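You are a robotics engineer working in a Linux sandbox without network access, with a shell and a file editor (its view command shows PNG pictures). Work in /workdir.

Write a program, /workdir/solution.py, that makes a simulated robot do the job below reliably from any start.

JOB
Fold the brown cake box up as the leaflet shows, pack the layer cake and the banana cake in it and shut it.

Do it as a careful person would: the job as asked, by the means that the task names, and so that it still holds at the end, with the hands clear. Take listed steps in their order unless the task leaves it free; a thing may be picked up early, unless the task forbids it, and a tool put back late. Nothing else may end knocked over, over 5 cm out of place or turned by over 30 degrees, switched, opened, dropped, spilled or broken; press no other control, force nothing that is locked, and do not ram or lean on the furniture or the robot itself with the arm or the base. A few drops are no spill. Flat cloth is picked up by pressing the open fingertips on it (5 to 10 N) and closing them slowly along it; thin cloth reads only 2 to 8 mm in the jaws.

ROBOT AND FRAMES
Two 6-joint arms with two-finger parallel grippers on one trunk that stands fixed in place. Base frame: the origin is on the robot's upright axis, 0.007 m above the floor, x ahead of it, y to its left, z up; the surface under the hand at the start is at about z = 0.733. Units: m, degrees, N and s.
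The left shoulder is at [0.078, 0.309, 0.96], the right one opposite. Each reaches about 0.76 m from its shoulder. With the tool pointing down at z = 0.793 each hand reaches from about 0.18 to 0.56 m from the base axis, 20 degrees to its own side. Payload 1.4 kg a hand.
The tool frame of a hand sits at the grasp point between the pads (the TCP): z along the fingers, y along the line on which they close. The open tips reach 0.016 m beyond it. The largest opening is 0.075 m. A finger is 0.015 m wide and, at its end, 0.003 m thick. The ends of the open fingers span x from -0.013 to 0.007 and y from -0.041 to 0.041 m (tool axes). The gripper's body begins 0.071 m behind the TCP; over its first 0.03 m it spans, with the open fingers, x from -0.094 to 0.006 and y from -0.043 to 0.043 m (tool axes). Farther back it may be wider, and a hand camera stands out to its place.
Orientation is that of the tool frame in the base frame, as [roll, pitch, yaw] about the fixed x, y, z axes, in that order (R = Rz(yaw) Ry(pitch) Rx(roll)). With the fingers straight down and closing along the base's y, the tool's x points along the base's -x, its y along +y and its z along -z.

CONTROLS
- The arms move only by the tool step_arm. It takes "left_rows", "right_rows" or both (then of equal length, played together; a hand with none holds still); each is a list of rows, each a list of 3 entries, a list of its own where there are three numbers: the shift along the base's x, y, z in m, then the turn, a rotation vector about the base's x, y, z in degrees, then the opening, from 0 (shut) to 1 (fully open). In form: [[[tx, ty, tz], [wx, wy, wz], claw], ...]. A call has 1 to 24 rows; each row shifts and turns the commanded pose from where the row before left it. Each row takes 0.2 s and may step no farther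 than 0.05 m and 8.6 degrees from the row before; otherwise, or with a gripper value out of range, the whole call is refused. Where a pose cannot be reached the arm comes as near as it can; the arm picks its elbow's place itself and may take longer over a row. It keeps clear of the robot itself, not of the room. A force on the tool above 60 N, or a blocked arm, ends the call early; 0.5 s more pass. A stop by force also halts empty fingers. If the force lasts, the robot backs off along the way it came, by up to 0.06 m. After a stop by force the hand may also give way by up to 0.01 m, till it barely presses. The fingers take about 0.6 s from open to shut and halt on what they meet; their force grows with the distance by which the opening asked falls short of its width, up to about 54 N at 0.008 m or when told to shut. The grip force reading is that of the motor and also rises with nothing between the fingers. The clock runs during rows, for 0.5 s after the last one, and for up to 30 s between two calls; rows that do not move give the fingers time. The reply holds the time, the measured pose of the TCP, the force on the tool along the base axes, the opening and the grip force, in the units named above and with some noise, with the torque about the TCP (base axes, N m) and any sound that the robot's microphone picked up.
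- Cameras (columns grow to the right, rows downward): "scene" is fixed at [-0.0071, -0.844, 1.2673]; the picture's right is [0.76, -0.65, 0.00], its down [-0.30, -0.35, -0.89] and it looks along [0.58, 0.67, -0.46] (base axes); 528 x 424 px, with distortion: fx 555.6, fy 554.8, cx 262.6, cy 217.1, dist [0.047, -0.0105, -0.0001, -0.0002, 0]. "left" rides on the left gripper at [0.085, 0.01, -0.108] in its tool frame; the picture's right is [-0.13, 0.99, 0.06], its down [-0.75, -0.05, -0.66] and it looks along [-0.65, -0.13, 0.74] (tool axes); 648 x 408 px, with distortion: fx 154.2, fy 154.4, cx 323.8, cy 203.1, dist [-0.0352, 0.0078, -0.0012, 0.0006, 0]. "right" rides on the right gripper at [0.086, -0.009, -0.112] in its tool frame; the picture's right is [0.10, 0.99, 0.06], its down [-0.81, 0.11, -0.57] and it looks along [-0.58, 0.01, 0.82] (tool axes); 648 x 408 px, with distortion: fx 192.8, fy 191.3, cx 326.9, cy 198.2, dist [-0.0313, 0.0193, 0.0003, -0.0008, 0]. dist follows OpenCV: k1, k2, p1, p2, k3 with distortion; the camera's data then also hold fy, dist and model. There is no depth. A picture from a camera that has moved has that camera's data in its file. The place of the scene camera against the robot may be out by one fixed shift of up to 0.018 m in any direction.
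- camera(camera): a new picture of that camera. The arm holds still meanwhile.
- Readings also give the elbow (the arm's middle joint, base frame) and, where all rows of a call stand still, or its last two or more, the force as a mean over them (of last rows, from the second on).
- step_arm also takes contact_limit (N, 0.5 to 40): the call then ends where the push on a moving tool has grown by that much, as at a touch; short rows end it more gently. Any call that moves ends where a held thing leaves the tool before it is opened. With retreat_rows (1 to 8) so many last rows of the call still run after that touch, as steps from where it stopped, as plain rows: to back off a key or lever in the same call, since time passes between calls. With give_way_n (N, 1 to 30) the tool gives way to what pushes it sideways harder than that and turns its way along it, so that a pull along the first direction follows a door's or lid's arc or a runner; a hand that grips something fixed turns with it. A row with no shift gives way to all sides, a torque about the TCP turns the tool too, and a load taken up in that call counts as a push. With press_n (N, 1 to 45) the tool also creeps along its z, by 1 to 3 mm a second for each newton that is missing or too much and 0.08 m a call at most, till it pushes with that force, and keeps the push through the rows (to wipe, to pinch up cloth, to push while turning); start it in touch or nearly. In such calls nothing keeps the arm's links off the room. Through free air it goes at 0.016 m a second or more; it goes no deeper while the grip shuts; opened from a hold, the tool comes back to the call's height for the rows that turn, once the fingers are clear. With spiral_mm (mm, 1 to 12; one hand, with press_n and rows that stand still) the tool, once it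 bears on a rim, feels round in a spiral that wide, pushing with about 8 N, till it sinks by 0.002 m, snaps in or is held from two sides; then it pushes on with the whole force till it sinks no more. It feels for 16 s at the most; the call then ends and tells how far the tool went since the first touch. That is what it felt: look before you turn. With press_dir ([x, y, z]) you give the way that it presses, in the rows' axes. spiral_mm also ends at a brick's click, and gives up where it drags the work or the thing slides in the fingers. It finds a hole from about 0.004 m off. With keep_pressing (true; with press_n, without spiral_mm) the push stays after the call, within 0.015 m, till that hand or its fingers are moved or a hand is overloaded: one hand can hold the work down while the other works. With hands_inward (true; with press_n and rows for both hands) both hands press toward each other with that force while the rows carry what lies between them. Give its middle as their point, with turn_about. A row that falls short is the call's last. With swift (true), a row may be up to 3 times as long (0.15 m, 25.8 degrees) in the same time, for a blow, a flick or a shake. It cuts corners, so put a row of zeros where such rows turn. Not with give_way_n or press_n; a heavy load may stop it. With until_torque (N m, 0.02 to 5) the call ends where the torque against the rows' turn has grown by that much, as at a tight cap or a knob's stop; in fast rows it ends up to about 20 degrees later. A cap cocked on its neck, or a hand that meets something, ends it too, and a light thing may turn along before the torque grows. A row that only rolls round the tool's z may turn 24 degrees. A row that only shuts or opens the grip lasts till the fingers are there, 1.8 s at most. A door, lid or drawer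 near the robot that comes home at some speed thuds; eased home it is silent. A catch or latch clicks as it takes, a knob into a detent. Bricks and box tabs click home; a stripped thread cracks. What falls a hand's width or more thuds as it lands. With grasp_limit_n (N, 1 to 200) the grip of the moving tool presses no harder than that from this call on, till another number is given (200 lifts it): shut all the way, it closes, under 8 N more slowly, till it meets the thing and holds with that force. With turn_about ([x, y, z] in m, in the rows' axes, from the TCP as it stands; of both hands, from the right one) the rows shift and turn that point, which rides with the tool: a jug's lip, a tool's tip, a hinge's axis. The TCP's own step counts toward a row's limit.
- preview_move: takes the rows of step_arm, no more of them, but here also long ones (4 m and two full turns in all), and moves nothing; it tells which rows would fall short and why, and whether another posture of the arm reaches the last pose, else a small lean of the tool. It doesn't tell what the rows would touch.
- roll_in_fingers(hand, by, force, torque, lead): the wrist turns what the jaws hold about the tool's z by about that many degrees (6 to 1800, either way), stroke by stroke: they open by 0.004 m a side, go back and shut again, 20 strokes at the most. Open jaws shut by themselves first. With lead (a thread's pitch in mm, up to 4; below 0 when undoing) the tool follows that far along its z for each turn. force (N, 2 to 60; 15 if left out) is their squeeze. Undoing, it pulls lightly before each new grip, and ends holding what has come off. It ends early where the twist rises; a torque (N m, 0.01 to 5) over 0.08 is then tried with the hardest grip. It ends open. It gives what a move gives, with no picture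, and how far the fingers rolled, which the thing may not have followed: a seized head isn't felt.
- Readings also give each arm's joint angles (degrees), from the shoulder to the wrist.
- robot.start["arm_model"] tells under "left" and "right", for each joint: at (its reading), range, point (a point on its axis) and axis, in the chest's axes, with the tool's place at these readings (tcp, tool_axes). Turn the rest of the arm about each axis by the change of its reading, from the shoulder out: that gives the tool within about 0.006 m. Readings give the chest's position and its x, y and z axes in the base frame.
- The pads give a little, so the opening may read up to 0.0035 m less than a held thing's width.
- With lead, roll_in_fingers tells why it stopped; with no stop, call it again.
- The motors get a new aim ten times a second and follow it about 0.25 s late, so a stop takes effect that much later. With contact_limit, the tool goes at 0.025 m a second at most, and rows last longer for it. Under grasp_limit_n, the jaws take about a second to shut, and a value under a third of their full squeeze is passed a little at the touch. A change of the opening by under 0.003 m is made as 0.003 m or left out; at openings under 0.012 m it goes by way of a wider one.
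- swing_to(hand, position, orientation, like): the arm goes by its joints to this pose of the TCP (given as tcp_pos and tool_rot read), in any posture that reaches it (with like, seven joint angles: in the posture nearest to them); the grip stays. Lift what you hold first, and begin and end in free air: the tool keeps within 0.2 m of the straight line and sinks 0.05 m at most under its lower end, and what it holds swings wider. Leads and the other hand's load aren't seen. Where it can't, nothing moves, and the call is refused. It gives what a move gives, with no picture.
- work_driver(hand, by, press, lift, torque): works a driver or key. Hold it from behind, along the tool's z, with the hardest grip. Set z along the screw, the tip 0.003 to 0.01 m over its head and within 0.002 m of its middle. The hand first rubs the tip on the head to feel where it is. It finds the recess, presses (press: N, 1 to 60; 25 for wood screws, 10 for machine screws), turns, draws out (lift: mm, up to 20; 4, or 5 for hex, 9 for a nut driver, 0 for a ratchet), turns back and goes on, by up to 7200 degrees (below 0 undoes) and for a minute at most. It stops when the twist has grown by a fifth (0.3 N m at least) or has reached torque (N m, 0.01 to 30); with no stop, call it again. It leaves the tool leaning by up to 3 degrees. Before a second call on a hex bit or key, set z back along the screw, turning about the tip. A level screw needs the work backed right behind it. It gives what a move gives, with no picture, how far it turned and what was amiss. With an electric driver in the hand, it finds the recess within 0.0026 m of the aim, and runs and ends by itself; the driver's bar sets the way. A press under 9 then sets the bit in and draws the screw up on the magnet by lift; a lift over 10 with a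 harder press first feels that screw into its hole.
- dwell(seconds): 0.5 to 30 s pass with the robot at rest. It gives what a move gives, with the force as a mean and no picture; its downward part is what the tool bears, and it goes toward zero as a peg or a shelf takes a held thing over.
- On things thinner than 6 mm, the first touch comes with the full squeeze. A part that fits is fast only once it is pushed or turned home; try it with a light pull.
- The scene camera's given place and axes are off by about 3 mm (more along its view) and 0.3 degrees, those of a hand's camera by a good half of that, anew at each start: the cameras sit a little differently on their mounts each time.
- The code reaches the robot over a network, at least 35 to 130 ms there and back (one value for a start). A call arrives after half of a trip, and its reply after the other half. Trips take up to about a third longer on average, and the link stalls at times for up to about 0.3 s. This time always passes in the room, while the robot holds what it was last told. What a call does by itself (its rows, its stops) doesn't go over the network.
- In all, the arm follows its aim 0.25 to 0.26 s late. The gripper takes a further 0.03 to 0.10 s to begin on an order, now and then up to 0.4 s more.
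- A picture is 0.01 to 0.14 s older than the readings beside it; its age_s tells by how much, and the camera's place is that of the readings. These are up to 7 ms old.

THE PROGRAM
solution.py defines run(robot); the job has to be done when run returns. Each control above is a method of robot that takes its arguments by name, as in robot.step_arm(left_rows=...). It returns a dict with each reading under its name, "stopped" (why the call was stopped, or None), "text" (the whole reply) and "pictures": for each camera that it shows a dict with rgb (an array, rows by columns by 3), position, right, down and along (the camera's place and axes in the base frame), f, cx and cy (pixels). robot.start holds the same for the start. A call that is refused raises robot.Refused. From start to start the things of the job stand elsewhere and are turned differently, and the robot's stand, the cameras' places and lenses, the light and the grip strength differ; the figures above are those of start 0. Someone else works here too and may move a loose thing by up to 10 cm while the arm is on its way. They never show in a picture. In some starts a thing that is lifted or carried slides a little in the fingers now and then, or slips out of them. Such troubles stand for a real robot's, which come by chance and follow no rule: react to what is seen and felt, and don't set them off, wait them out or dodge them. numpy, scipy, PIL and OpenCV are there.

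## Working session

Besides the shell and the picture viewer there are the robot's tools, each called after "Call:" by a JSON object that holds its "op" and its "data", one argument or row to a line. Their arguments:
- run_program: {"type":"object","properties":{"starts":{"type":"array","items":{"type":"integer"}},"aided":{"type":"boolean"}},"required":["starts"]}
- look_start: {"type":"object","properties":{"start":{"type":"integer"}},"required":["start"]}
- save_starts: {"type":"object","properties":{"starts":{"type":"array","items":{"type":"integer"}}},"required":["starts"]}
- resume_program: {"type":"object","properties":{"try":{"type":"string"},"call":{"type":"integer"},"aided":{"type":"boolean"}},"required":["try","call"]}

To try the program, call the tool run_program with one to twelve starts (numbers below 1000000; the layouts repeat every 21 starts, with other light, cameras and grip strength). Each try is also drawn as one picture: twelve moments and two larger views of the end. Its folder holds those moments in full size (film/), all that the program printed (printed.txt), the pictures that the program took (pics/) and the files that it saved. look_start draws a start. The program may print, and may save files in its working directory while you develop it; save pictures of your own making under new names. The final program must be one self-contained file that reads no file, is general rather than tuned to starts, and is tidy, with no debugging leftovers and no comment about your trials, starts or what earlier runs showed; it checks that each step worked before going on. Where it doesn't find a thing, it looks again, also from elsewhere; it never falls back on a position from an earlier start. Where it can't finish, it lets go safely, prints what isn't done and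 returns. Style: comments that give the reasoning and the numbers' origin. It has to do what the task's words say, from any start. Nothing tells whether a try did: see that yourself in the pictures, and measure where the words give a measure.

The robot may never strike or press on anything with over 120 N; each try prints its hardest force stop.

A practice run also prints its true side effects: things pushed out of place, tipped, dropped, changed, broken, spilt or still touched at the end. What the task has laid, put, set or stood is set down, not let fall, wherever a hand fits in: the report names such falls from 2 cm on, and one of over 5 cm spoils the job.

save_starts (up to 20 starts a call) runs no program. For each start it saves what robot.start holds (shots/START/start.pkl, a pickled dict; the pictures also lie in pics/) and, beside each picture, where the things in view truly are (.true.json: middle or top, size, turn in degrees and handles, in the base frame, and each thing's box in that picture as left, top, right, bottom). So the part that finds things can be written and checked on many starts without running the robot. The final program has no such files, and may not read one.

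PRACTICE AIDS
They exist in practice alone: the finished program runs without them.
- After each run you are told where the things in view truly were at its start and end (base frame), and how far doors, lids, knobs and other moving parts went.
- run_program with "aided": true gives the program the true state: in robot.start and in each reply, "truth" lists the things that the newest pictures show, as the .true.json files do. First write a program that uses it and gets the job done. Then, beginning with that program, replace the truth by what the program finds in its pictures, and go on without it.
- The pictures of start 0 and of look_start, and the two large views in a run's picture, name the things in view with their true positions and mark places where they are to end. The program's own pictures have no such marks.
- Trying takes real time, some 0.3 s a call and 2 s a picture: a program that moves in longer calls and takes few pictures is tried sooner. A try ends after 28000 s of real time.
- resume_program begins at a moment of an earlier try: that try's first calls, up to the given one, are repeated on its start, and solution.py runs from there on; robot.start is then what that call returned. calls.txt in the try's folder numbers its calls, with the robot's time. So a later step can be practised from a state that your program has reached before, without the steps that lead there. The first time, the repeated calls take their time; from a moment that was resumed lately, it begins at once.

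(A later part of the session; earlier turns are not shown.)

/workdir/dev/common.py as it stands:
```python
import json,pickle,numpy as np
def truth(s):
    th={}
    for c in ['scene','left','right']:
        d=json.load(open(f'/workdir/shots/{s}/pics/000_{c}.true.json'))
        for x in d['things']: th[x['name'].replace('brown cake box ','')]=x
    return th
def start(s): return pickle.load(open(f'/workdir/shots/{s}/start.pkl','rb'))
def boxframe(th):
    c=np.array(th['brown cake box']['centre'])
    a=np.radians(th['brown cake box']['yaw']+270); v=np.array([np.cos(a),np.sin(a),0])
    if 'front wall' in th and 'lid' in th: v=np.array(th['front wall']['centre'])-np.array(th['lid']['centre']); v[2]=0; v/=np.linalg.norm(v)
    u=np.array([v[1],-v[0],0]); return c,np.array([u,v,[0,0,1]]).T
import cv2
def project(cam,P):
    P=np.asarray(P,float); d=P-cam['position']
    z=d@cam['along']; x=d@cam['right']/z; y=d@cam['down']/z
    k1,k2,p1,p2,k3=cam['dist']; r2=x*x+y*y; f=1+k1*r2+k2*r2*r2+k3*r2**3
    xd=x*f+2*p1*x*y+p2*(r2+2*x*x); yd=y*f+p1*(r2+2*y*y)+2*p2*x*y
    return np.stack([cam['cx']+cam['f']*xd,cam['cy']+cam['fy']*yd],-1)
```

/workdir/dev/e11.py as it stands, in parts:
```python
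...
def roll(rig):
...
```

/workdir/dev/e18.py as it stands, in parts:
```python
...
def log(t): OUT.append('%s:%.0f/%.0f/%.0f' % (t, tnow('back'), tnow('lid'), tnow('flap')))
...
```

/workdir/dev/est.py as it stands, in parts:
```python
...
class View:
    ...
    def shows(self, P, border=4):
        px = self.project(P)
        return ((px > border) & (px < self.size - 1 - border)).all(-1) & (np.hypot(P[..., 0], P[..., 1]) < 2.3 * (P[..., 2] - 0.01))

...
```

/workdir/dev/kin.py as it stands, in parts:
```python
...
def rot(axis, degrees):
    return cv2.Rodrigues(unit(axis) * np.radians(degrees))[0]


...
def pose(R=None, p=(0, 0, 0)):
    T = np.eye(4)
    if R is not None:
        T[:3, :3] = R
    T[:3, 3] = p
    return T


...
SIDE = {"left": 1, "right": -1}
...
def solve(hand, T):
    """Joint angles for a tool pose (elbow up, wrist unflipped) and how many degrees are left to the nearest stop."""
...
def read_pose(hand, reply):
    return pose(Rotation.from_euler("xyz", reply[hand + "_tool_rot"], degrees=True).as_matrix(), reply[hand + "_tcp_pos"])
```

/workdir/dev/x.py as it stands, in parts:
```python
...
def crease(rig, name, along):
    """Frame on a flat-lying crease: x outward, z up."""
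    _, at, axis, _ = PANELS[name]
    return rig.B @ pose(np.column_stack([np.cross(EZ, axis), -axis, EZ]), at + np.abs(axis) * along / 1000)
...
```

View /tmp/a.png

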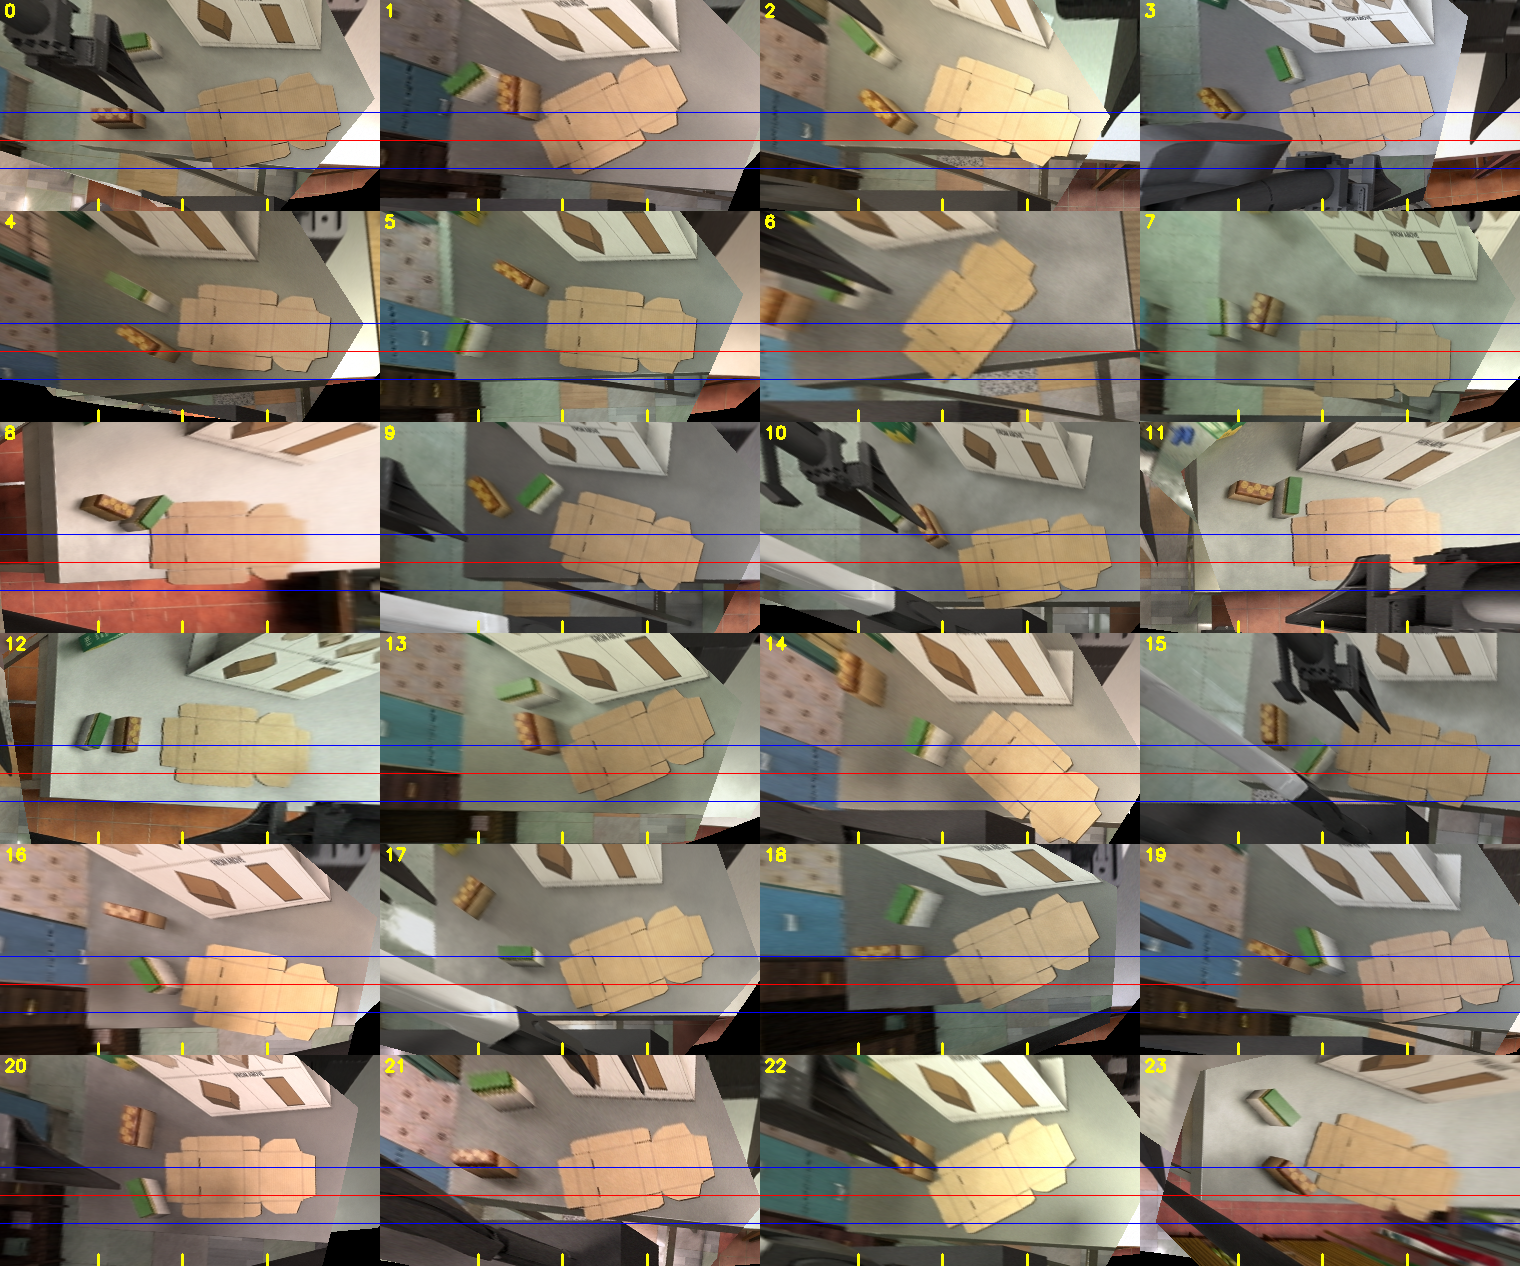

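```bash
cd /workdir/dev && cat cmdtrack.py && cat > fric.py <<'E'
import pickle,glob,sys
from cmdtrack import *
import matplotlib
E
python3 -c "import matplotlib; print(matplotlib.__version__)"; for d in ../runs/*; do python3 - $d <<'E'
import sys,pickle,os
d=sys.argv[1]
if os.path.exists(d+'/log.pkl'):
    l=pickle.load(open(d+'/log.pkl','rb')); n=[i for i,x in enumerate(l) if x]
    print(d[8:], n[0],n[-1], 'pics',sum(len(l[i][2].get('pictures',{})) for i in n), 'st' if os.path.exists(d+'/states.pkl') else '', 'rig' if os.path.exists(d+'/rig.pkl') else '', end=' | ')
E
done; du -sh ../runs; df -h /workdir | tail -1; free -g | head -2
```

```text
import sys,glob,pickle,numpy as np
sys.path.insert(0,'/workdir/dev')
from kin import *
def track(log):
    cmd={h:read_pose(h,log[0][2]) for h in SIDE}; out=[dict(cmd)]
    for n,k,r in log[1:]:
        if n=='step_arm':
            for h in SIDE:
                for t,w,g in k.get(h+'_rows',[]):
                    cmd[h]=pose(rot(w,np.linalg.norm(w))@cmd[h][:3,:3],cmd[h][:3,3]+t)
            if r['stopped']: cmd={h:read_pose(h,r) for h in SIDE}
        out.append(dict(cmd))
    return out
if __name__=='__main__':
    log=pickle.load(open(glob.glob('/workdir/runs/%s*'%sys.argv[1])[0]+'/log.pkl','rb')); h=sys.argv[2]; C=track(log)
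    for i in eval(sys.argv[3]):
        r=log[i][2]
        if h+'_tcp_pos' not in r: continue
        M=read_pose(h,r)
        print(i,np.round((C[i][h]-M)[:3,3]*1000),np.round(solve(h,C[i][h])[0]-joints(h,r),1),np.round(joints(h,r)),'OOR' if 'out of reach' in r['text'] else '', 'STOP' if r['stopped'] else '')
004_start0 0 111 pics 45   | 005_start4 0 39 pics 13   | 006_start4 0 75 pics 24   | 007_start4 0 127 pics 32   | 008_start4 0 132 pics 32   | 009_start4 0 45 pics 17   | 010_start4 0 102 pics 30   | 011_start4 0 88 pics 26   | 012_start4 0 162 pics 21   | 013_start4 0 77 pics 17   | 014_start4 0 38 pics 16   | 015_start4 0 62 pics 17   | 016_start4 0 127 pics 17   | 017_start4 0 47 pics 16   | 018_start4 0 59 pics 16   | 019_start4 0 66 pics 16   | 020_start5 0 135 pics 20   | 021_start5 0 121 pics 17   | 022_start5 0 92 pics 17   | 023_start5 0 214 pics 31   | 024_start5 0 365 pics 37  rig | 025_start5 141 228 pics 11 st  | 026_start5 205 340 pics 5 st  | 027_start5 340 357 pics 3 st  | 028_start5 340 352 pics 1 st  | 029_start5 340 427 pics 46 st  | 030_start5 340 370 pics 4 st  | 031_start5 352 369 pics 2 st  | 032_start5 121 282 pics 23 st  | 033_start5 252 395 pics 4 st  | 034_start5 248 403 pics 11 st  | 035_start5 367 398 pics 4 st  | 036_start5 367 395 pics 1 st  | 037_start5 367 418 pics 8 st  | 038_start5 387 415 pics 3 st  | 039_start5 413 438 pics 5 st  | 040_start5 334 454 pics 13 st  | 041_start5 426 456 pics 3 st  | 042_start5 456 482 pics 3 st  | 870M	../runs
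/dev/vda        252G  2.4G   79G   3% /
               total        used        free      shared  buff/cache   available
Mem:               3           0           3           0           0           3Traceback (most recent call last):
  File "<string>", line 1, in <module>
    import matplotlib; print(matplotlib.__version__)
    ^^^^^^^^^^^^^^^^^
ModuleNotFoundError: No module named 'matplotlib'
```

```bash
cd /workdir/dev && cat > fric.py <<'E'
import pickle,glob,sys
from cmdtrack import *
np.set_printoptions(precision=2,suppress=True,linewidth=200)
def data(run,h,sig):
    log=pickle.load(open(glob.glob('/workdir/runs/%s*'%run)[0]+'/log.pkl','rb'))
    cmd=read_pose(h,log[0][2]); q=solve(h,cmd)[0]; z=np.zeros(6); out=[]
    for i,(n,k,r) in enumerate(log[1:],1):
        if n!='step_arm': continue
        for t,w,g in k.get(h+'_rows',[]):
            cmd=pose(rot(w,np.linalg.norm(w))@cmd[:3,:3],cmd[:3,3]+t); q1=solve(h,cmd)[0]; z=np.clip(z+(q1-q)/sig,-1,1); dq=q1-q; q=q1
        if h+' hand out of reach' in r['text']: break
        if r['stopped']: cmd=read_pose(h,r); continue
        if h+'_rows' in k and r[h+'_tcp_pos'][2]>0.785: out.append((i,q,z.copy(),q-solve(h,read_pose(h,r))[0],dq,(cmd-read_pose(h,r))[:3,3]*1000))
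    return out
for run in ('004','012','024'):
  for h in SIDE:
    o=data(run,h,0.4); Z=np.array([x[2] for x in o]); E=np.array([x[3] for x in o]); res=[]
    for j in range(6):
        A=np.c_[Z[:,j],np.ones(len(o))]; w=np.ones(len(o))
        for _ in range(10):
            c=np.linalg.lstsq(A*w[:,None],E[:,j]*w,rcond=None)[0]; r=E[:,j]-A@c; w=1/np.sqrt(1+(r/0.2)**2)
        res.append('%.2f %+.2f (%.2f)'%(*c,np.median(abs(r))*1.5))
    print(run,h,len(o),' | '.join(res))
for x in data('024','right',0.4)[:16]: print(x[0],x[4].round(1),x[3],x[5].round(1))
E
python3 fric.py
```

```text
004 left 16 0.12 -0.13 (0.12) | 0.39 -0.33 (0.40) | 0.07 +0.32 (0.86) | -0.06 -0.37 (0.38) | 0.25 +0.07 (0.14) | 0.10 -0.05 (0.16)
004 right 18 0.07 -0.06 (0.17) | 0.18 -0.20 (0.41) | -0.09 +0.52 (0.34) | 0.14 -0.27 (0.38) | 0.15 +0.02 (0.13) | 0.21 -0.18 (0.16)
012 left 8 0.13 -0.01 (0.06) | 0.38 -0.00 (0.29) | 0.34 -0.26 (0.51) | 0.15 +0.01 (0.59) | 0.21 +0.03 (0.11) | 0.23 -0.03 (0.17)
012 right 42 0.12 -0.04 (0.12) | 0.33 -0.05 (0.18) | 0.15 +0.01 (0.27) | 0.23 -0.11 (0.25) | 0.15 -0.08 (0.17) | 0.17 -0.15 (0.18)
024 left 30 0.11 -0.01 (0.09) | 0.45 -0.03 (0.29) | -0.01 +0.21 (0.43) | 0.07 -0.17 (0.44) | 0.21 -0.05 (0.15) | 0.20 -0.07 (0.15)
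024 right 83 0.07 +0.06 (0.10) | 0.47 -0.18 (0.31) | -0.90 -1.23 (0.42) | -0.39 +0.83 (0.51) | 1.81 -1.78 (0.59) | 0.97 -0.65 (0.42)
1 [-4.8  2.5 -0.8 -1.9  0.1 -4.4] [-0.41  0.19 -0.42 -0.3  -0.16 -0.55] [ 2.3 -3.   0.5]
15 [ 4.7  4.2 -5.  -0.8  0.5  2.5] [ 0.02  0.28 -0.37 -0.23  0.21  0.1 ] [ 2.6  0.2 -0.1]
17 [-0.5  2.1 -1.4  1.7 -2.2 -7.9] [-0.09  0.36 -0.44  0.4  -0.05 -0.37] [ 0.6 -0.5 -0.6]
19 [ 2.5  1.1 -0.3  0.   7.4  3.7] [ 0.11  0.37 -0.08 -0.23  0.16  0.07] [ 0.5  0.7 -1.5]
21 [-0.9 -0.2  0.5  0.2 -1.3  6.6] [-0.14 -0.06  0.16  0.1  -0.4   0.39] [-1.1 -0.1 -0.6]
23 [-2.9  2.   0.7 -1.4 -7.5 -4.2] [-0.02  0.22  0.06 -0.14 -0.06 -0.07] [-0.5  0.1 -1.3]
25 [ 2.2  2.3 -3.2  3.8  3.8 -2.2] [ 0.15  0.53 -0.54  0.63  0.31 -0.3 ] [-0.6 -0.4 -0.6]
27 [ 2.  -9.1  5.9 -1.8  0.6  6.3] [ 0.08 -0.24  0.19 -0.27  0.18  0.02] [0.4 0.  0.3]
31 [ 0.   2.3  2.3 -4.6  0.   0. ] [ 0.2   0.36 -0.15 -0.03  0.1  -0.27] [ 0.   0.9 -1.5]
53 [ 0.  0. -0.  0.  0.  0.] [-0.22  0.34 -0.07  0.67 -0.7  -0.16] [-3.1 -1.2 -1.9]
54 [0. 0. 0. 0. 0. 0.] [-0.26  0.34 -0.06  0.72 -0.77 -0.29] [-3.3 -1.4 -2. ]
55 [ -1.    6.7 -11.    8.5  -1.7  -1.9] [-0.02  0.52  0.42 -1.28 -0.1  -0.58] [ 1.5  0.6 -7.1]
57 [ 2.2 -5.9  9.5 -9.2  3.7  2.4] [ 0.14 -0.1   0.83  0.26 -0.32  0.4 ] [-6.6 -1.6 -2.3]
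58 [ 1.8 -3.5  4.6 -1.7  0.5  1.8] [ 0.25 -0.6   0.21 -0.26  0.25  0.18] [0.7 1.5 2.8]
67 [-0.  -2.6 -2.   4.6  0.  -0. ] [-0.08 -0.25 -0.15  0.16 -0.87 -0.03] [-0.2  2.3  1. ]
81 [-0.  -3.1 -2.5  5.6  0.  -0. ] [ 0.02 -0.45 -0.21  0.28  0.2  -0.08] [1.2 0.1 3.2]
```

```bash
cd /workdir/dev && python3 - <<'E'
import pickle,glob,re,collections
seen=collections.Counter(); ex={}
for d in sorted(glob.glob('../runs/*/log.pkl')):
    log=pickle.load(open(d,'rb'))
    for i,x in enumerate(log):
        if not x: continue
        n,k,r=x
        for l in r.get('text','').split('\n'):
            if l.startswith(('left_','right_','chest','time_s')): continue
            key=(n,re.sub(r'left|right','H',re.sub(r'-?[\d.]+','#',l))); seen[key]+=1; ex.setdefault(key,(d[8:11],i,l))
for k,v in seen.items(): print(v,k[0],*ex[k])
print(log[-2][2].keys())
E
```

```text
2795 step_arm 004 1 right joints allow a turn about the tool's z of: [160.0, -80.0]
563 camera 004 2 taken
3 step_arm 005 2 left hand out of reach, approached as far as the arm can: row 10 (row 10: the arm can't take that pose from this posture; short by 0.02 m and 4.0 degrees)
37 step_arm 008 29 left hand out of reach, approached as far as the arm can: row 9 (row 9: the arm would meet the other arm; short by 0.005 m and 1.0 degrees)
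3 step_arm 008 112 right hand out of reach, approached as far as the arm can: row 1 (row 1: the arm would meet the robot's body; short by 0.015 m and 4.0 degrees)
31 step_arm 017 47 stopped in row 3 (right hand): the held thing left the tool; the commanded pose is now the measured one
1 step_arm 020 135 stops so far: 1
1 step_arm 020 135 stopped in row 22 (right hand): the arm was blocked (arm near the robot's body); the commanded pose is now the measured one
412 step_arm 022 92 stops so far: 1, the hardest at 60 N
4 step_arm 022 92 stopped in row 1 (right hand): the force on the tool passed its limit at 60 N (the readings are from after the stop); the commanded pose is now the measured one
1 preview_move 024 30 every row is in reach
1 step_arm 024 294 right hand out of reach, approached as far as the arm can: row 18 (row 18: joint 4 at its end (1 is at the shoulder); short by 0.004 m and 2.0 degrees)
13 start 025 141 right joints allow a turn about the tool's z of: [70.0, -170.0]
2 step_arm 026 236 heard: click, click
1 step_arm 032 272 heard: thud
34 dwell 034 282 stops so far: 1, the hardest at 60 N
7 start 035 367 stops so far: 1, the hardest at 60 N
1 start 038 387 taken
dict_keys(['stopped', 'text', 'time_s', 'left_tcp_pos', 'left_tool_rot', 'left_wrist_force', 'left_wrist_torque', 'left_grip_width', 'left_grip_force', 'left_joint angles', 'left_elbow', 'right_tcp_pos', 'right_tool_rot', 'right_wrist_force', 'right_wrist_torque', 'right_grip_width', 'right_grip_force', 'right_joint angles', 'right_elbow', "right joints allow a turn about the tool's z of", 'chest position', 'chest axes', 'stops so far', 'truth', 'pictures'])
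```

```bash
cd /workdir/dev && mkdir -p old && cp *.py old/ && cat > mont.py <<'E'
from common import *
ims=[]
for s in range(0,40,2):
    im=start(s)['pictures']['right' if s%4 else 'left']['rgb'][::-1,::-1,::-1]; im=cv2.resize(im,(324,204),interpolation=cv2.INTER_AREA); cv2.putText(im,str(s),(4,16),0,0.55,(0,255,255),2); ims.append(im)
cv2.imwrite('/tmp/b.png',np.vstack([np.hstack(ims[i:i+4]) for i in range(0,20,4)]))
E
python3 mont.py; python3 pic.py 037 371l 383l 387l 390l
```

```text
(no output)
```

View /tmp/b.png

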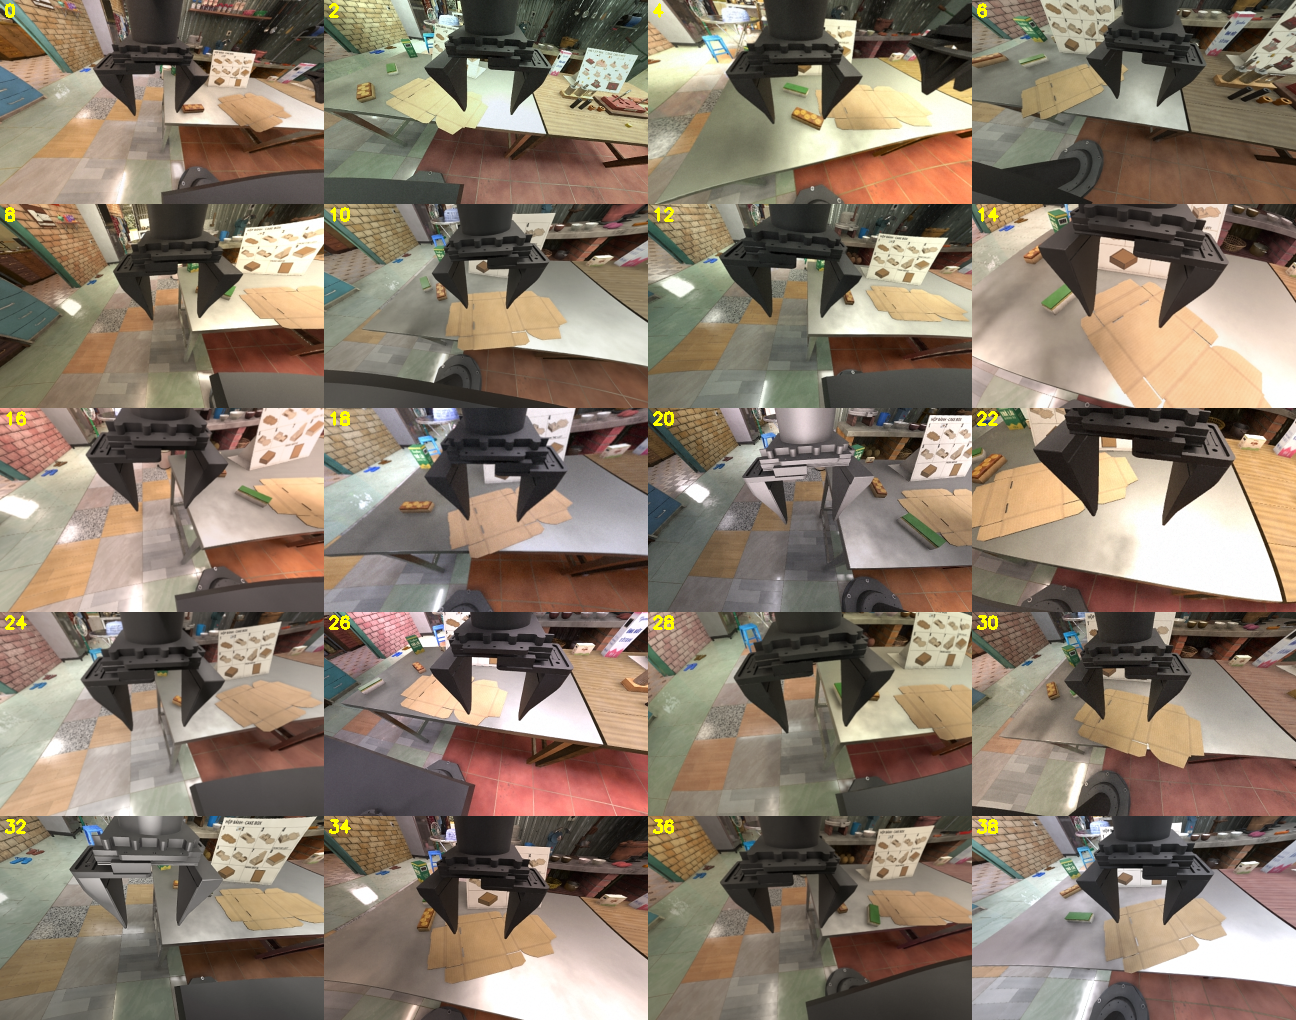

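View /tmp/a.png

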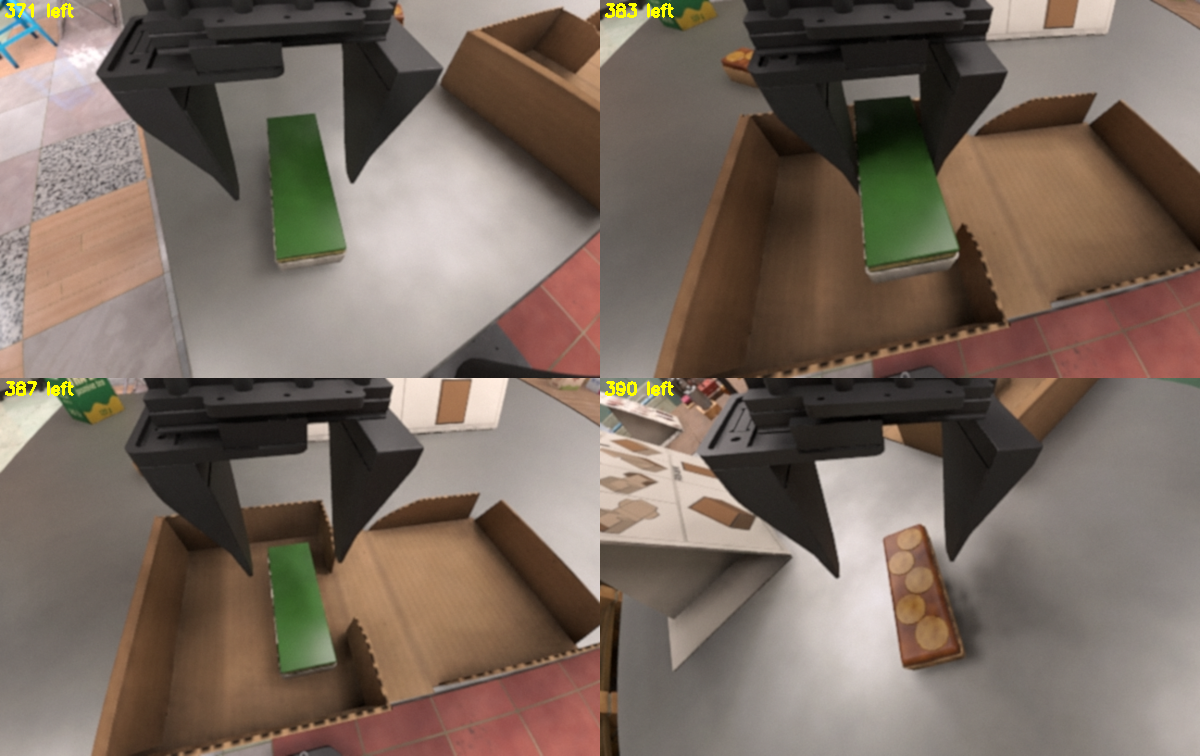

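```bash
mkdir -p /workdir/src && cd /workdir/src && cat > a_geometry.py <<'E'
"""Folds the cake box, packs the layer cake and the banana cake in it and shuts it.

The blank is the measuring rod: fitting its outline to pictures gives the errors of the arms and cameras, and from
then on the box's place and the angle of every crease. Each step is planned from that state and checked against it.

Units are mm, degrees, N and s. The box's frame has its origin in the middle of the base's card, u pointing away from
the robot ("near" to "far"), v from the back wall to the front wall, and z up.
"""
import re

import cv2
import numpy as np
from scipy.spatial.transform import Rotation

EX, EY, EZ = np.eye(3)
NONE = np.zeros(3)


class Failed(Exception):
    """A step did not work, and the program has no further way of mending it."""


# ---------------------------------------------------------------- geometry

def sind(degrees):
    return np.sin(np.radians(degrees))


def cosd(degrees):
    return np.cos(np.radians(degrees))


def bearing(x, y):
    return np.degrees(np.arctan2(y, x))


def norm(v):
    return np.linalg.norm(v, axis=-1)


def unit(v):
    v = np.asarray(v, float)
    return v / (norm(v)[..., None] + 1e-12)


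def rot(axis, degrees):
    return cv2.Rodrigues(unit(axis) * np.radians(degrees))[0]


def turn_between(A, B):
    """The rotation vector that takes pose A's axes to pose B's."""
    return np.degrees(Rotation.from_matrix(B[:3, :3] @ A[:3, :3].T).as_rotvec())


def pose(R, p=NONE):
    T = np.eye(4)
    T[:3, :3], T[:3, 3] = R, p
    return T


def shift(x, y, z):
    return pose(np.eye(3), (x, y, z))


def twist(x):
    """A small move from three shifts and three turns."""
    return pose(cv2.Rodrigues(np.radians(x[3:6]))[0], x[:3])


def lying(x, y, z, yaw):
    return pose(rot(EZ, yaw), (x, y, z))


def inv(T):
    return pose(T[:3, :3].T, -T[:3, :3].T @ T[:3, 3])


def apply(T, points):
    return np.asarray(points, float) @ T[:3, :3].T + T[:3, 3]


def blend(A, B, t):
    w = turn_between(A, B)
    return pose(rot(w, t * norm(w)) @ A[:3, :3], A[:3, 3] + t * (B[:3, 3] - A[:3, 3]))


def corners(xs, ys, zs):
    return np.array([(x, y, z) for x in xs for y in ys for z in zs], float)


def climb(score, x, steps, finest):
    """Maximises a score by trying each number up and down, halving the steps down to `finest`."""
    x, steps, best = np.array(x, float), np.array(steps, float), score(x)
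    for _ in range(40):
        before = best
        for i in np.flatnonzero(steps >= finest):
            for way in (1, -1):
                y = x.copy()
                y[i] += way * steps[i]
                if (value := score(y)) > best:
                    x, best = y, value
                    break
        if best == before:
            steps /= 2
    return x
E
cat > b_arms.py <<'E'


# ---------------------------------------------------------------- the arms

# Link lengths and joint ranges are those of robot.start["arm_model"], the ranges less 2 degrees.
SIDE = {"left": 1, "right": -1}
SHOULDER_OUT, UPPER, FORE, FORE_UP, WRIST = 20, 264, 245, 60, 74
TOOL = np.array([44, 0, 166.3])
LOW = np.array([-148.0, -88, 14, -88, -88, -118])
HIGH = np.array([148.0, 118, 175, 88, 88, 118])
TIP = np.array([0, 0, 16.0])  # the fingers' ends in the tool's frame
JAWS = 75.0
DOWN = np.diag([-1.0, 1, -1])


def foot(hand):
    return np.array([60.0, 300 * SIDE[hand], 960])


def read_joints(hand, reply):
    """The six real joints among the seven readings, with the mirroring of the right arm undone."""
    q, s = reply[hand + "_joint angles"], -SIDE[hand]
    return np.array([s * q[0], q[1], q[3], q[4], s * (q[5] - 90), s * q[6]])


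def read_pose(hand, reply):
    R = Rotation.from_euler("xyz", reply[hand + "_tool_rot"], degrees=True).as_matrix()
    return pose(R, 1000 * np.array(reply[hand + "_tcp_pos"]))


def chain(hand, q):
    """The tool's pose, and a point and the direction of each joint's axis."""
    R1 = rot(EZ, q[0])
    R2 = R1 @ rot(EY, q[1])
    R3 = R2 @ rot(EY, q[2])
    R4 = R3 @ rot(EY, q[3])
    R5 = R4 @ rot(EX, q[4])
    R6 = R5 @ rot(EZ, q[5])
    p1 = foot(hand)
    p2 = p1 + R1[:, 0] * SHOULDER_OUT
    p3 = p2 + R2[:, 2] * UPPER
    p4 = p3 + R3[:, 2] * FORE - R3[:, 0] * FORE_UP
    p5 = p4 + R4[:, 2] * WRIST
    axes = np.array([EZ, R1[:, 1], R1[:, 1], R1[:, 1], R4[:, 0], R5[:, 2]])
    return pose(R6, p5 + R6 @ TOOL), np.array([p1, p2, p3, p4, p5, p5]), axes


def solve(hand, T):
    """The joint angles for a tool pose, with the elbow up and the wrist unflipped."""
    R = T[:3, :3]
    w = T[:3, 3] - R @ TOOL - foot(hand)
    q1 = bearing(w[0], w[1])
    M = rot(EZ, -q1) @ R
    pitch = bearing(M[2, 2], M[0, 2]) % 360
    r = np.hypot(w[0], w[1]) - SHOULDER_OUT - WRIST * sind(pitch)
    z = w[2] - WRIST * cosd(pitch)
    fore = np.hypot(FORE, FORE_UP)
    bend = np.degrees(np.arccos(np.clip((r * r + z * z - UPPER ** 2 - fore ** 2) / (2 * UPPER * fore), -1, 1)))
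    q2 = bearing(z, r) - bearing(UPPER + fore * cosd(bend), fore * sind(bend))
    q3 = bend + bearing(FORE, FORE_UP)
    return np.array([q1, q2, q3, pitch - q2 - q3, -np.degrees(np.arcsin(np.clip(M[1, 2], -1, 1))), bearing(M[1, 1], M[1, 0])])


def room(q):
    """Degrees left to the nearest joint stop. A nearly straight elbow counts as a stop, as it no longer steers well."""
    return min((q - LOW).min(), (HIGH - q).min(), (q[2] - 25) / 2)


def aim(z, y):
    """Tool axes with the fingers along z, closing as nearly along y as that allows."""
    z = unit(z)
    y = unit(y - np.dot(y, z) * z)
    return np.column_stack([np.cross(y, z), y, z])


def placed(R, point, at=TIP):
    """The tool pose that puts the tool's point `at` on `point`."""
    return pose(R, point - R @ at)


def fingertip(way, gap, up=0):
    """The inner face of one finger (way +1 or -1 along the tool's y), `up` from its end."""
    return TIP + (0, way * gap / 2, -up)


def hand_shapes(gap):
    """The gripper as convex lumps in the tool's frame: the task's figures, and the taper that the hand's camera shows."""
    finger = np.vstack([corners((-7, 6), (0, 3), [16]), corners([-45], (0, 10), [-28]), corners((-94, 7), (0, 20), (-52, -71))])
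    fingers = [(finger + (0, gap / 2, 0)) * (1, way, 1) for way in (1, -1)]
    return fingers + [corners((-94, 8), (-45, 45), (-55, -90)), corners((-75, -13), (-30, 30), (-90, -200))]


CAMERA_LUMP = corners((72, 104), (-26, 26), (-100, -140))


def arm_shapes(hand, q):
    """The links as convex lumps in the base frame."""
    _, (_, shoulder, elbow, wrist, knuckle, _), axes = chain(hand, q)
    up = -FORE_UP * (rot(EZ, q[0]) @ rot(EY, q[1] + q[2]))[:, 0]
    ball = unit(corners(*[(-1, 0, 1)] * 3))
    links = [(shoulder, elbow, 50), (elbow, elbow + up, 52), (elbow + up, wrist, 38), (wrist, knuckle, 58)]
    return [np.vstack([a + radius * ball, b + radius * ball]) for a, b, radius in links]
E
cat > c_blank.py <<'E'


# ---------------------------------------------------------------- the blank

CARD = 3.0
# Where the creases lie on the blank, as measured on pictures of it.
HALF_U, HALF_V, WALL = 91.4, 81.5, 53.0
EAR_V, TOP_V, INNER_V, FLAP_V, WING_U = 78.3, 134.5, 141.3, -287.2, 87.0
LID_V = -TOP_V


def build_blank():
    """Each panel as (parent, a point of its crease, the crease's axis, outline), lying flat. Folding up is positive."""
    def both(*half):
        return [*half] + [(-u, v) for u, v in reversed(half)]
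    panels = {
        "base": (None, (0, 0), EX, both((HALF_U, -HALF_V), (HALF_U, HALF_V))),
        "front": ("base", (0, HALF_V), EX, both((92.7, HALF_V), (92.7, TOP_V))),
        "top": ("front", (0, TOP_V), EX, both((89.3, TOP_V), (89.3, INNER_V))),
        "inner": ("top", (0, INNER_V), EX, both((89, INNER_V), (86.3, 193.2), (67.5, 193.2), (66, 196), (35.5, 196), (34, 193.2))),
        "back": ("base", (0, -HALF_V), -EX, both((92.7, LID_V), (92.7, -HALF_V))),
        "lid": ("back", (0, LID_V), -EX, both((WING_U, FLAP_V), (WING_U, LID_V))),
        "flap": ("lid", (0, FLAP_V), -EX, both((71, -333), (83, FLAP_V))),
    }
    side = [(HALF_U, -EAR_V), (144.8, -EAR_V), (144.8, EAR_V), (HALF_U, EAR_V)]
    ear = [(95, EAR_V), (142.5, EAR_V), (142.5, 119), (133.3, 139.3), (95, 139.3)]
    wing = [(WING_U, -283), (132.2, -264.5), (132.2, -191.5), (120.5, -168.5), (105.5, -150.5), (WING_U, -139.7)]
    for s, end in ((-1, "near "), (1, "far ")):
        panels[end + "side"] = ("base", (s * HALF_U, 0), -s * EY, [(s * u, v) for u, v in side][::s])
        panels[end + "front ear"] = (end + "side", (0, EAR_V), EX, [(s * u, v) for u, v in ear][::s])
        panels[end + "back ear"] = (end + "side", (0, -EAR_V), -EX, [(s * u, -v) for u, v in ear][::-s])
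        panels[end + "wing"] = ("lid", (s * WING_U, 0), -s * EY, [(s * u, v) for u, v in wing][::s])
    return {name: (parent, np.array([*at, 0]), axis, np.array([(u, v, 0) for u, v in outline]))
            for name, (parent, at, axis, outline) in panels.items()}


def edge_marks(outline, spacing=5):
    """Points along an anticlockwise outline, and the outward direction at each."""
    points, outward = [], []
    for a, b in zip(outline, np.roll(outline, -1, 0)):
        n = int(norm(b - a) / spacing)
        points += [a + (b - a) * (i + 0.5) / n for i in range(n)]
        outward += [np.cross(unit(b - a), EZ)] * n
    return np.array(points), np.array(outward)


def finer(outline, spacing=30):
    """The outline with enough corners added to follow a wide lens's distortion."""
    return np.vstack([np.linspace(a, b, 1 + int(norm(b - a) / spacing), endpoint=False)
                      for a, b in zip(outline, np.roll(outline, -1, 0))])


PANELS = build_blank()
CREASES = list(PANELS)[1:]
MARKS = {name: edge_marks(panel[3]) for name, panel in PANELS.items()}
RIMS = {name: finer(panel[3]) for name, panel in PANELS.items()}


def panel_frames(angles):
    """For each panel, the move from its flat place to its folded one, in the box's frame."""
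    frames = {"base": np.eye(4)}
    for name in CREASES:
        parent, at, axis, _ = PANELS[name]
        R = rot(axis, angles.get(name, 0.0))
        frames[name] = frames[parent] @ pose(R, at - R @ at)
    return frames


def outside(name, u, v, gap=0, **angles):
    """Where the blank's point (u, v) of a panel gets to when folded, taken `gap` off the box's outer face."""
    return apply(panel_frames(angles)[name], (u, v, -CARD / 2 - gap))
E
cat > /workdir/dev/ld.py <<'E'
import glob,pickle,json,sys,time
for f in sorted(glob.glob('/workdir/src/[a-y]_*.py')): exec(compile(open(f).read(),f,'exec'))
np.set_printoptions(precision=1,suppress=True,linewidth=200)
def rundir(run): return sorted(glob.glob('/workdir/runs/%s*'%('' if run=='.' else run)),key=lambda s:int(s.split('/')[-1].split('_')[0]))[-1]
def load(run): return pickle.load(open(rundir(run)+'/log.pkl','rb'))
def reading(log,i):
    while 'left_tcp_pos' not in log[i][2]: i-=1
    return log[i][2]
def sheet(ims,nc=2,name='/tmp/a.png'):
    H=max(i.shape[0] for i in ims); W=max(i.shape[1] for i in ims); nc=min(nc,len(ims)); out=np.zeros((H*((len(ims)+nc-1)//nc),W*nc,3),np.uint8)
    for k,i in enumerate(ims): out[k//nc*H:k//nc*H+i.shape[0],k%nc*W:k%nc*W+i.shape[1]]=i
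    cv2.imwrite(name,out)
from common import truth,start,boxframe
import common
E
cd /workdir/dev && cat > t_shape.py <<'E'
from ld import *
ims=[]
def draw(cam,r,name):
    im=cam['rgb'][...,::-1].copy()
    for h in SIDE:
        M=read_pose(h,r); S=[apply(M,s) for s in hand_shapes(r[h+'_grip_width']*1000)]
        if h!=name: S+=arm_shapes(h,read_joints(h,r))+[apply(M,CAMERA_LUMP)]
        for s in S:
            s=s/1000; s=s[(s-cam['position'])@cam['along']>0.03]
            if len(s)>2: cv2.polylines(im,[cv2.convexHull(np.clip(common.project(cam,s),-3000,3000).astype(np.int32))],True,(0,255,0),1)
    ims.append(im if name=='scene' else im[::-1,::-1])
for s,n in ((20,'left'),(14,'right'),(0,'scene')): st=start(s); draw(st['pictures'][n],st,n)
log=load('040'); print(log[433][2].keys()); draw(log[433][2]['pictures']['scene'],reading(log,433),'scene')
sheet(ims)
E
python3 t_shape.py
```

```text
dict_keys(['stopped', 'text', 'taken', 'truth', 'pictures'])
```

View /tmp/a.png

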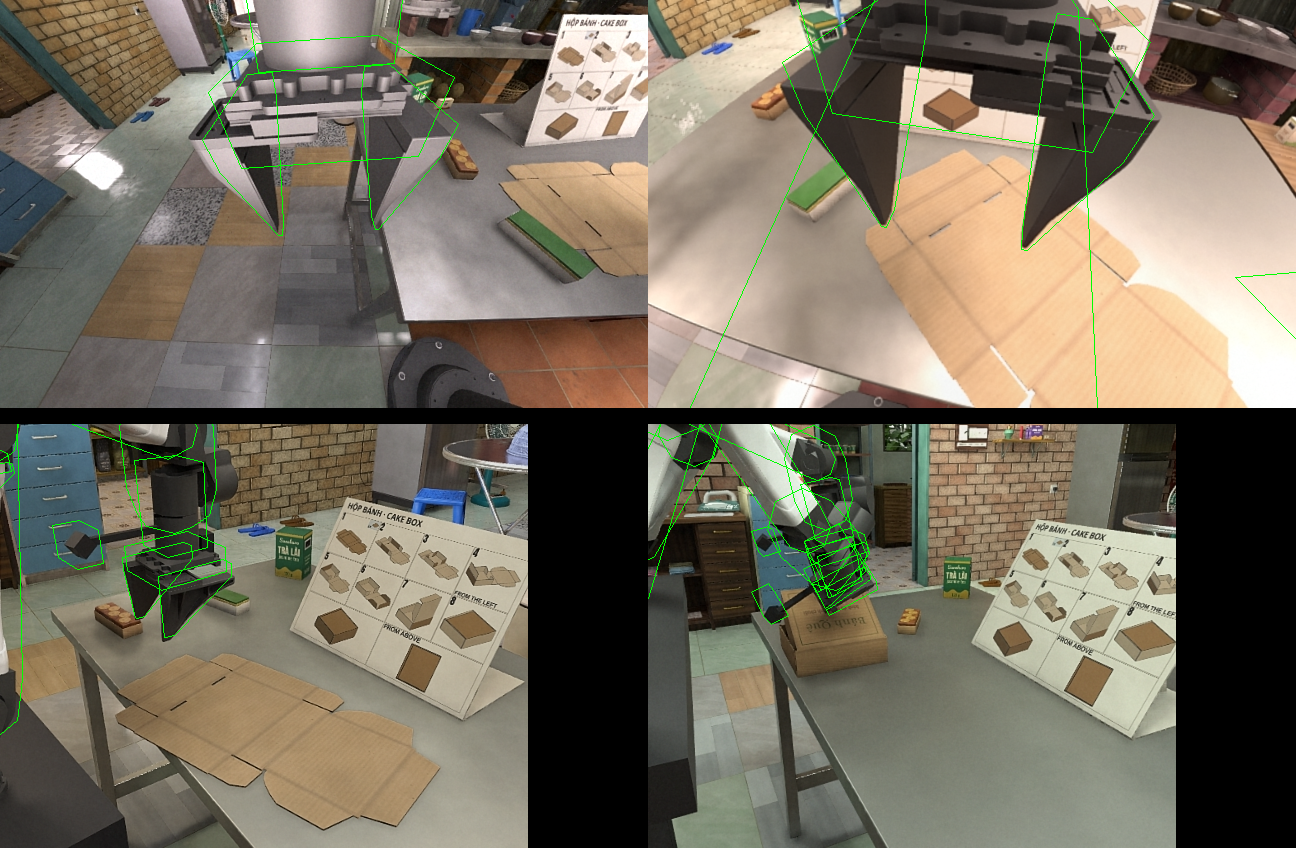

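```bash
cd /workdir/dev && cat > t_col.py <<'E'
from ld import *
np.set_printoptions(precision=2)
rows={k:[] for k in ('card','layer','banana','table')}
for s in range(40):
    st=start(s); th=truth(s); c,R=boxframe(th)
    for n in ('scene','right','left'):
        cam=st['pictures'][n]; rgb=cam['rgb'].astype(float); H,W=rgb.shape[:2]
        def col(P):
            d=P-cam['position']; ok=d@cam['along']>0.5*np.linalg.norm(d,axis=1); px=common.project(cam,P[ok]).round().astype(int); px=px[(px>0).all(1)&(px<[W,H]).all(1)]
            v=rgb[px[:,1],px[:,0]]; v=v[v.max(1)>55]
            return None if len(v)<0.6*len(P) else np.median(np.c_[np.log((v[:,[0,2]]+8)/(v[:,[1]]+8)),v[:,0]],0)
        g=lambda a,b,c_,d: corners(np.linspace(a,b,8),np.linspace(c_,d,8),[0])
        card=col(g(-.08,.08,-.25,.1)@R.T+c); tab=col(np.vstack([g(.16,.2,-.1,.2),g(-.05,.1,-.4,-.36)])@R.T+c)
        if card is None or tab is None: continue
        rows['card'].append(np.r_[card[:2]-tab[:2],card[2]]); rows['table'].append(tab)
        if n=='scene':
            for k in ('layer','banana'):
                t=th.get(k+' cake'); v=t and col(g(-.04,.04,-.008,.008)@rot(EZ,t['yaw']).T+t['centre']+[0,0,.015])
                if v is not None: rows[k].append(np.r_[v[:2]-tab[:2],v[2]])
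for k,v in rows.items(): print(k,len(v)); print(np.percentile(v,[0,3,10,30,50,70,90,97,100],axis=0).T)
v=np.array(rows['card']); print(np.percentile(np.degrees(np.arctan2(-v[:,1],v[:,0])),[0,3,10,50,90,97,100])); print(v[np.argsort(v[:,0])[:8]])
E
python3 t_col.py
```

```text
card 90
[[  0.     0.06   0.11   0.13   0.14   0.15   0.17   0.18   0.2 ]
 [ -0.28  -0.27  -0.25  -0.22  -0.2   -0.18  -0.14  -0.11  -0.02]
 [147.   157.69 166.85 187.4  199.   218.6  244.55 253.5  255.  ]]
layer 38
[[ -0.5   -0.49  -0.39  -0.32  -0.27  -0.22  -0.12  -0.07   0.01]
 [ -0.61  -0.61  -0.55  -0.44  -0.36  -0.3   -0.16  -0.1   -0.08]
 [ 63.    65.55  71.55  82.2   94.   111.9  138.2  174.25 212.5 ]]
banana 38
[[  0.06   0.12   0.16   0.2    0.22   0.24   0.3    0.35   0.37]
 [ -0.7   -0.66  -0.52  -0.38  -0.34  -0.25  -0.18  -0.12  -0.08]
 [110.   130.16 133.35 151.05 165.5  178.   192.   213.72 218.5 ]]
table 90
[[ -0.1   -0.05  -0.02   0.01   0.03   0.06   0.09   0.11   0.19]
 [ -0.23  -0.18  -0.14  -0.1   -0.07  -0.05  -0.02   0.03   0.04]
 [113.   120.68 133.8  151.5  168.5  191.15 224.5  245.97 254.  ]]
[33.11 38.48 45.6  55.13 66.09 70.36 84.44]
[[  0.    -0.02 169.  ]
 [  0.03  -0.14 255.  ]
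 [  0.06  -0.2  255.  ]
 [  0.07  -0.16 252.  ]
 [  0.07  -0.16 253.5 ]
 [  0.09  -0.17 235.  ]
 [  0.1   -0.25 147.  ]
 [  0.1   -0.24 194.  ]]
```

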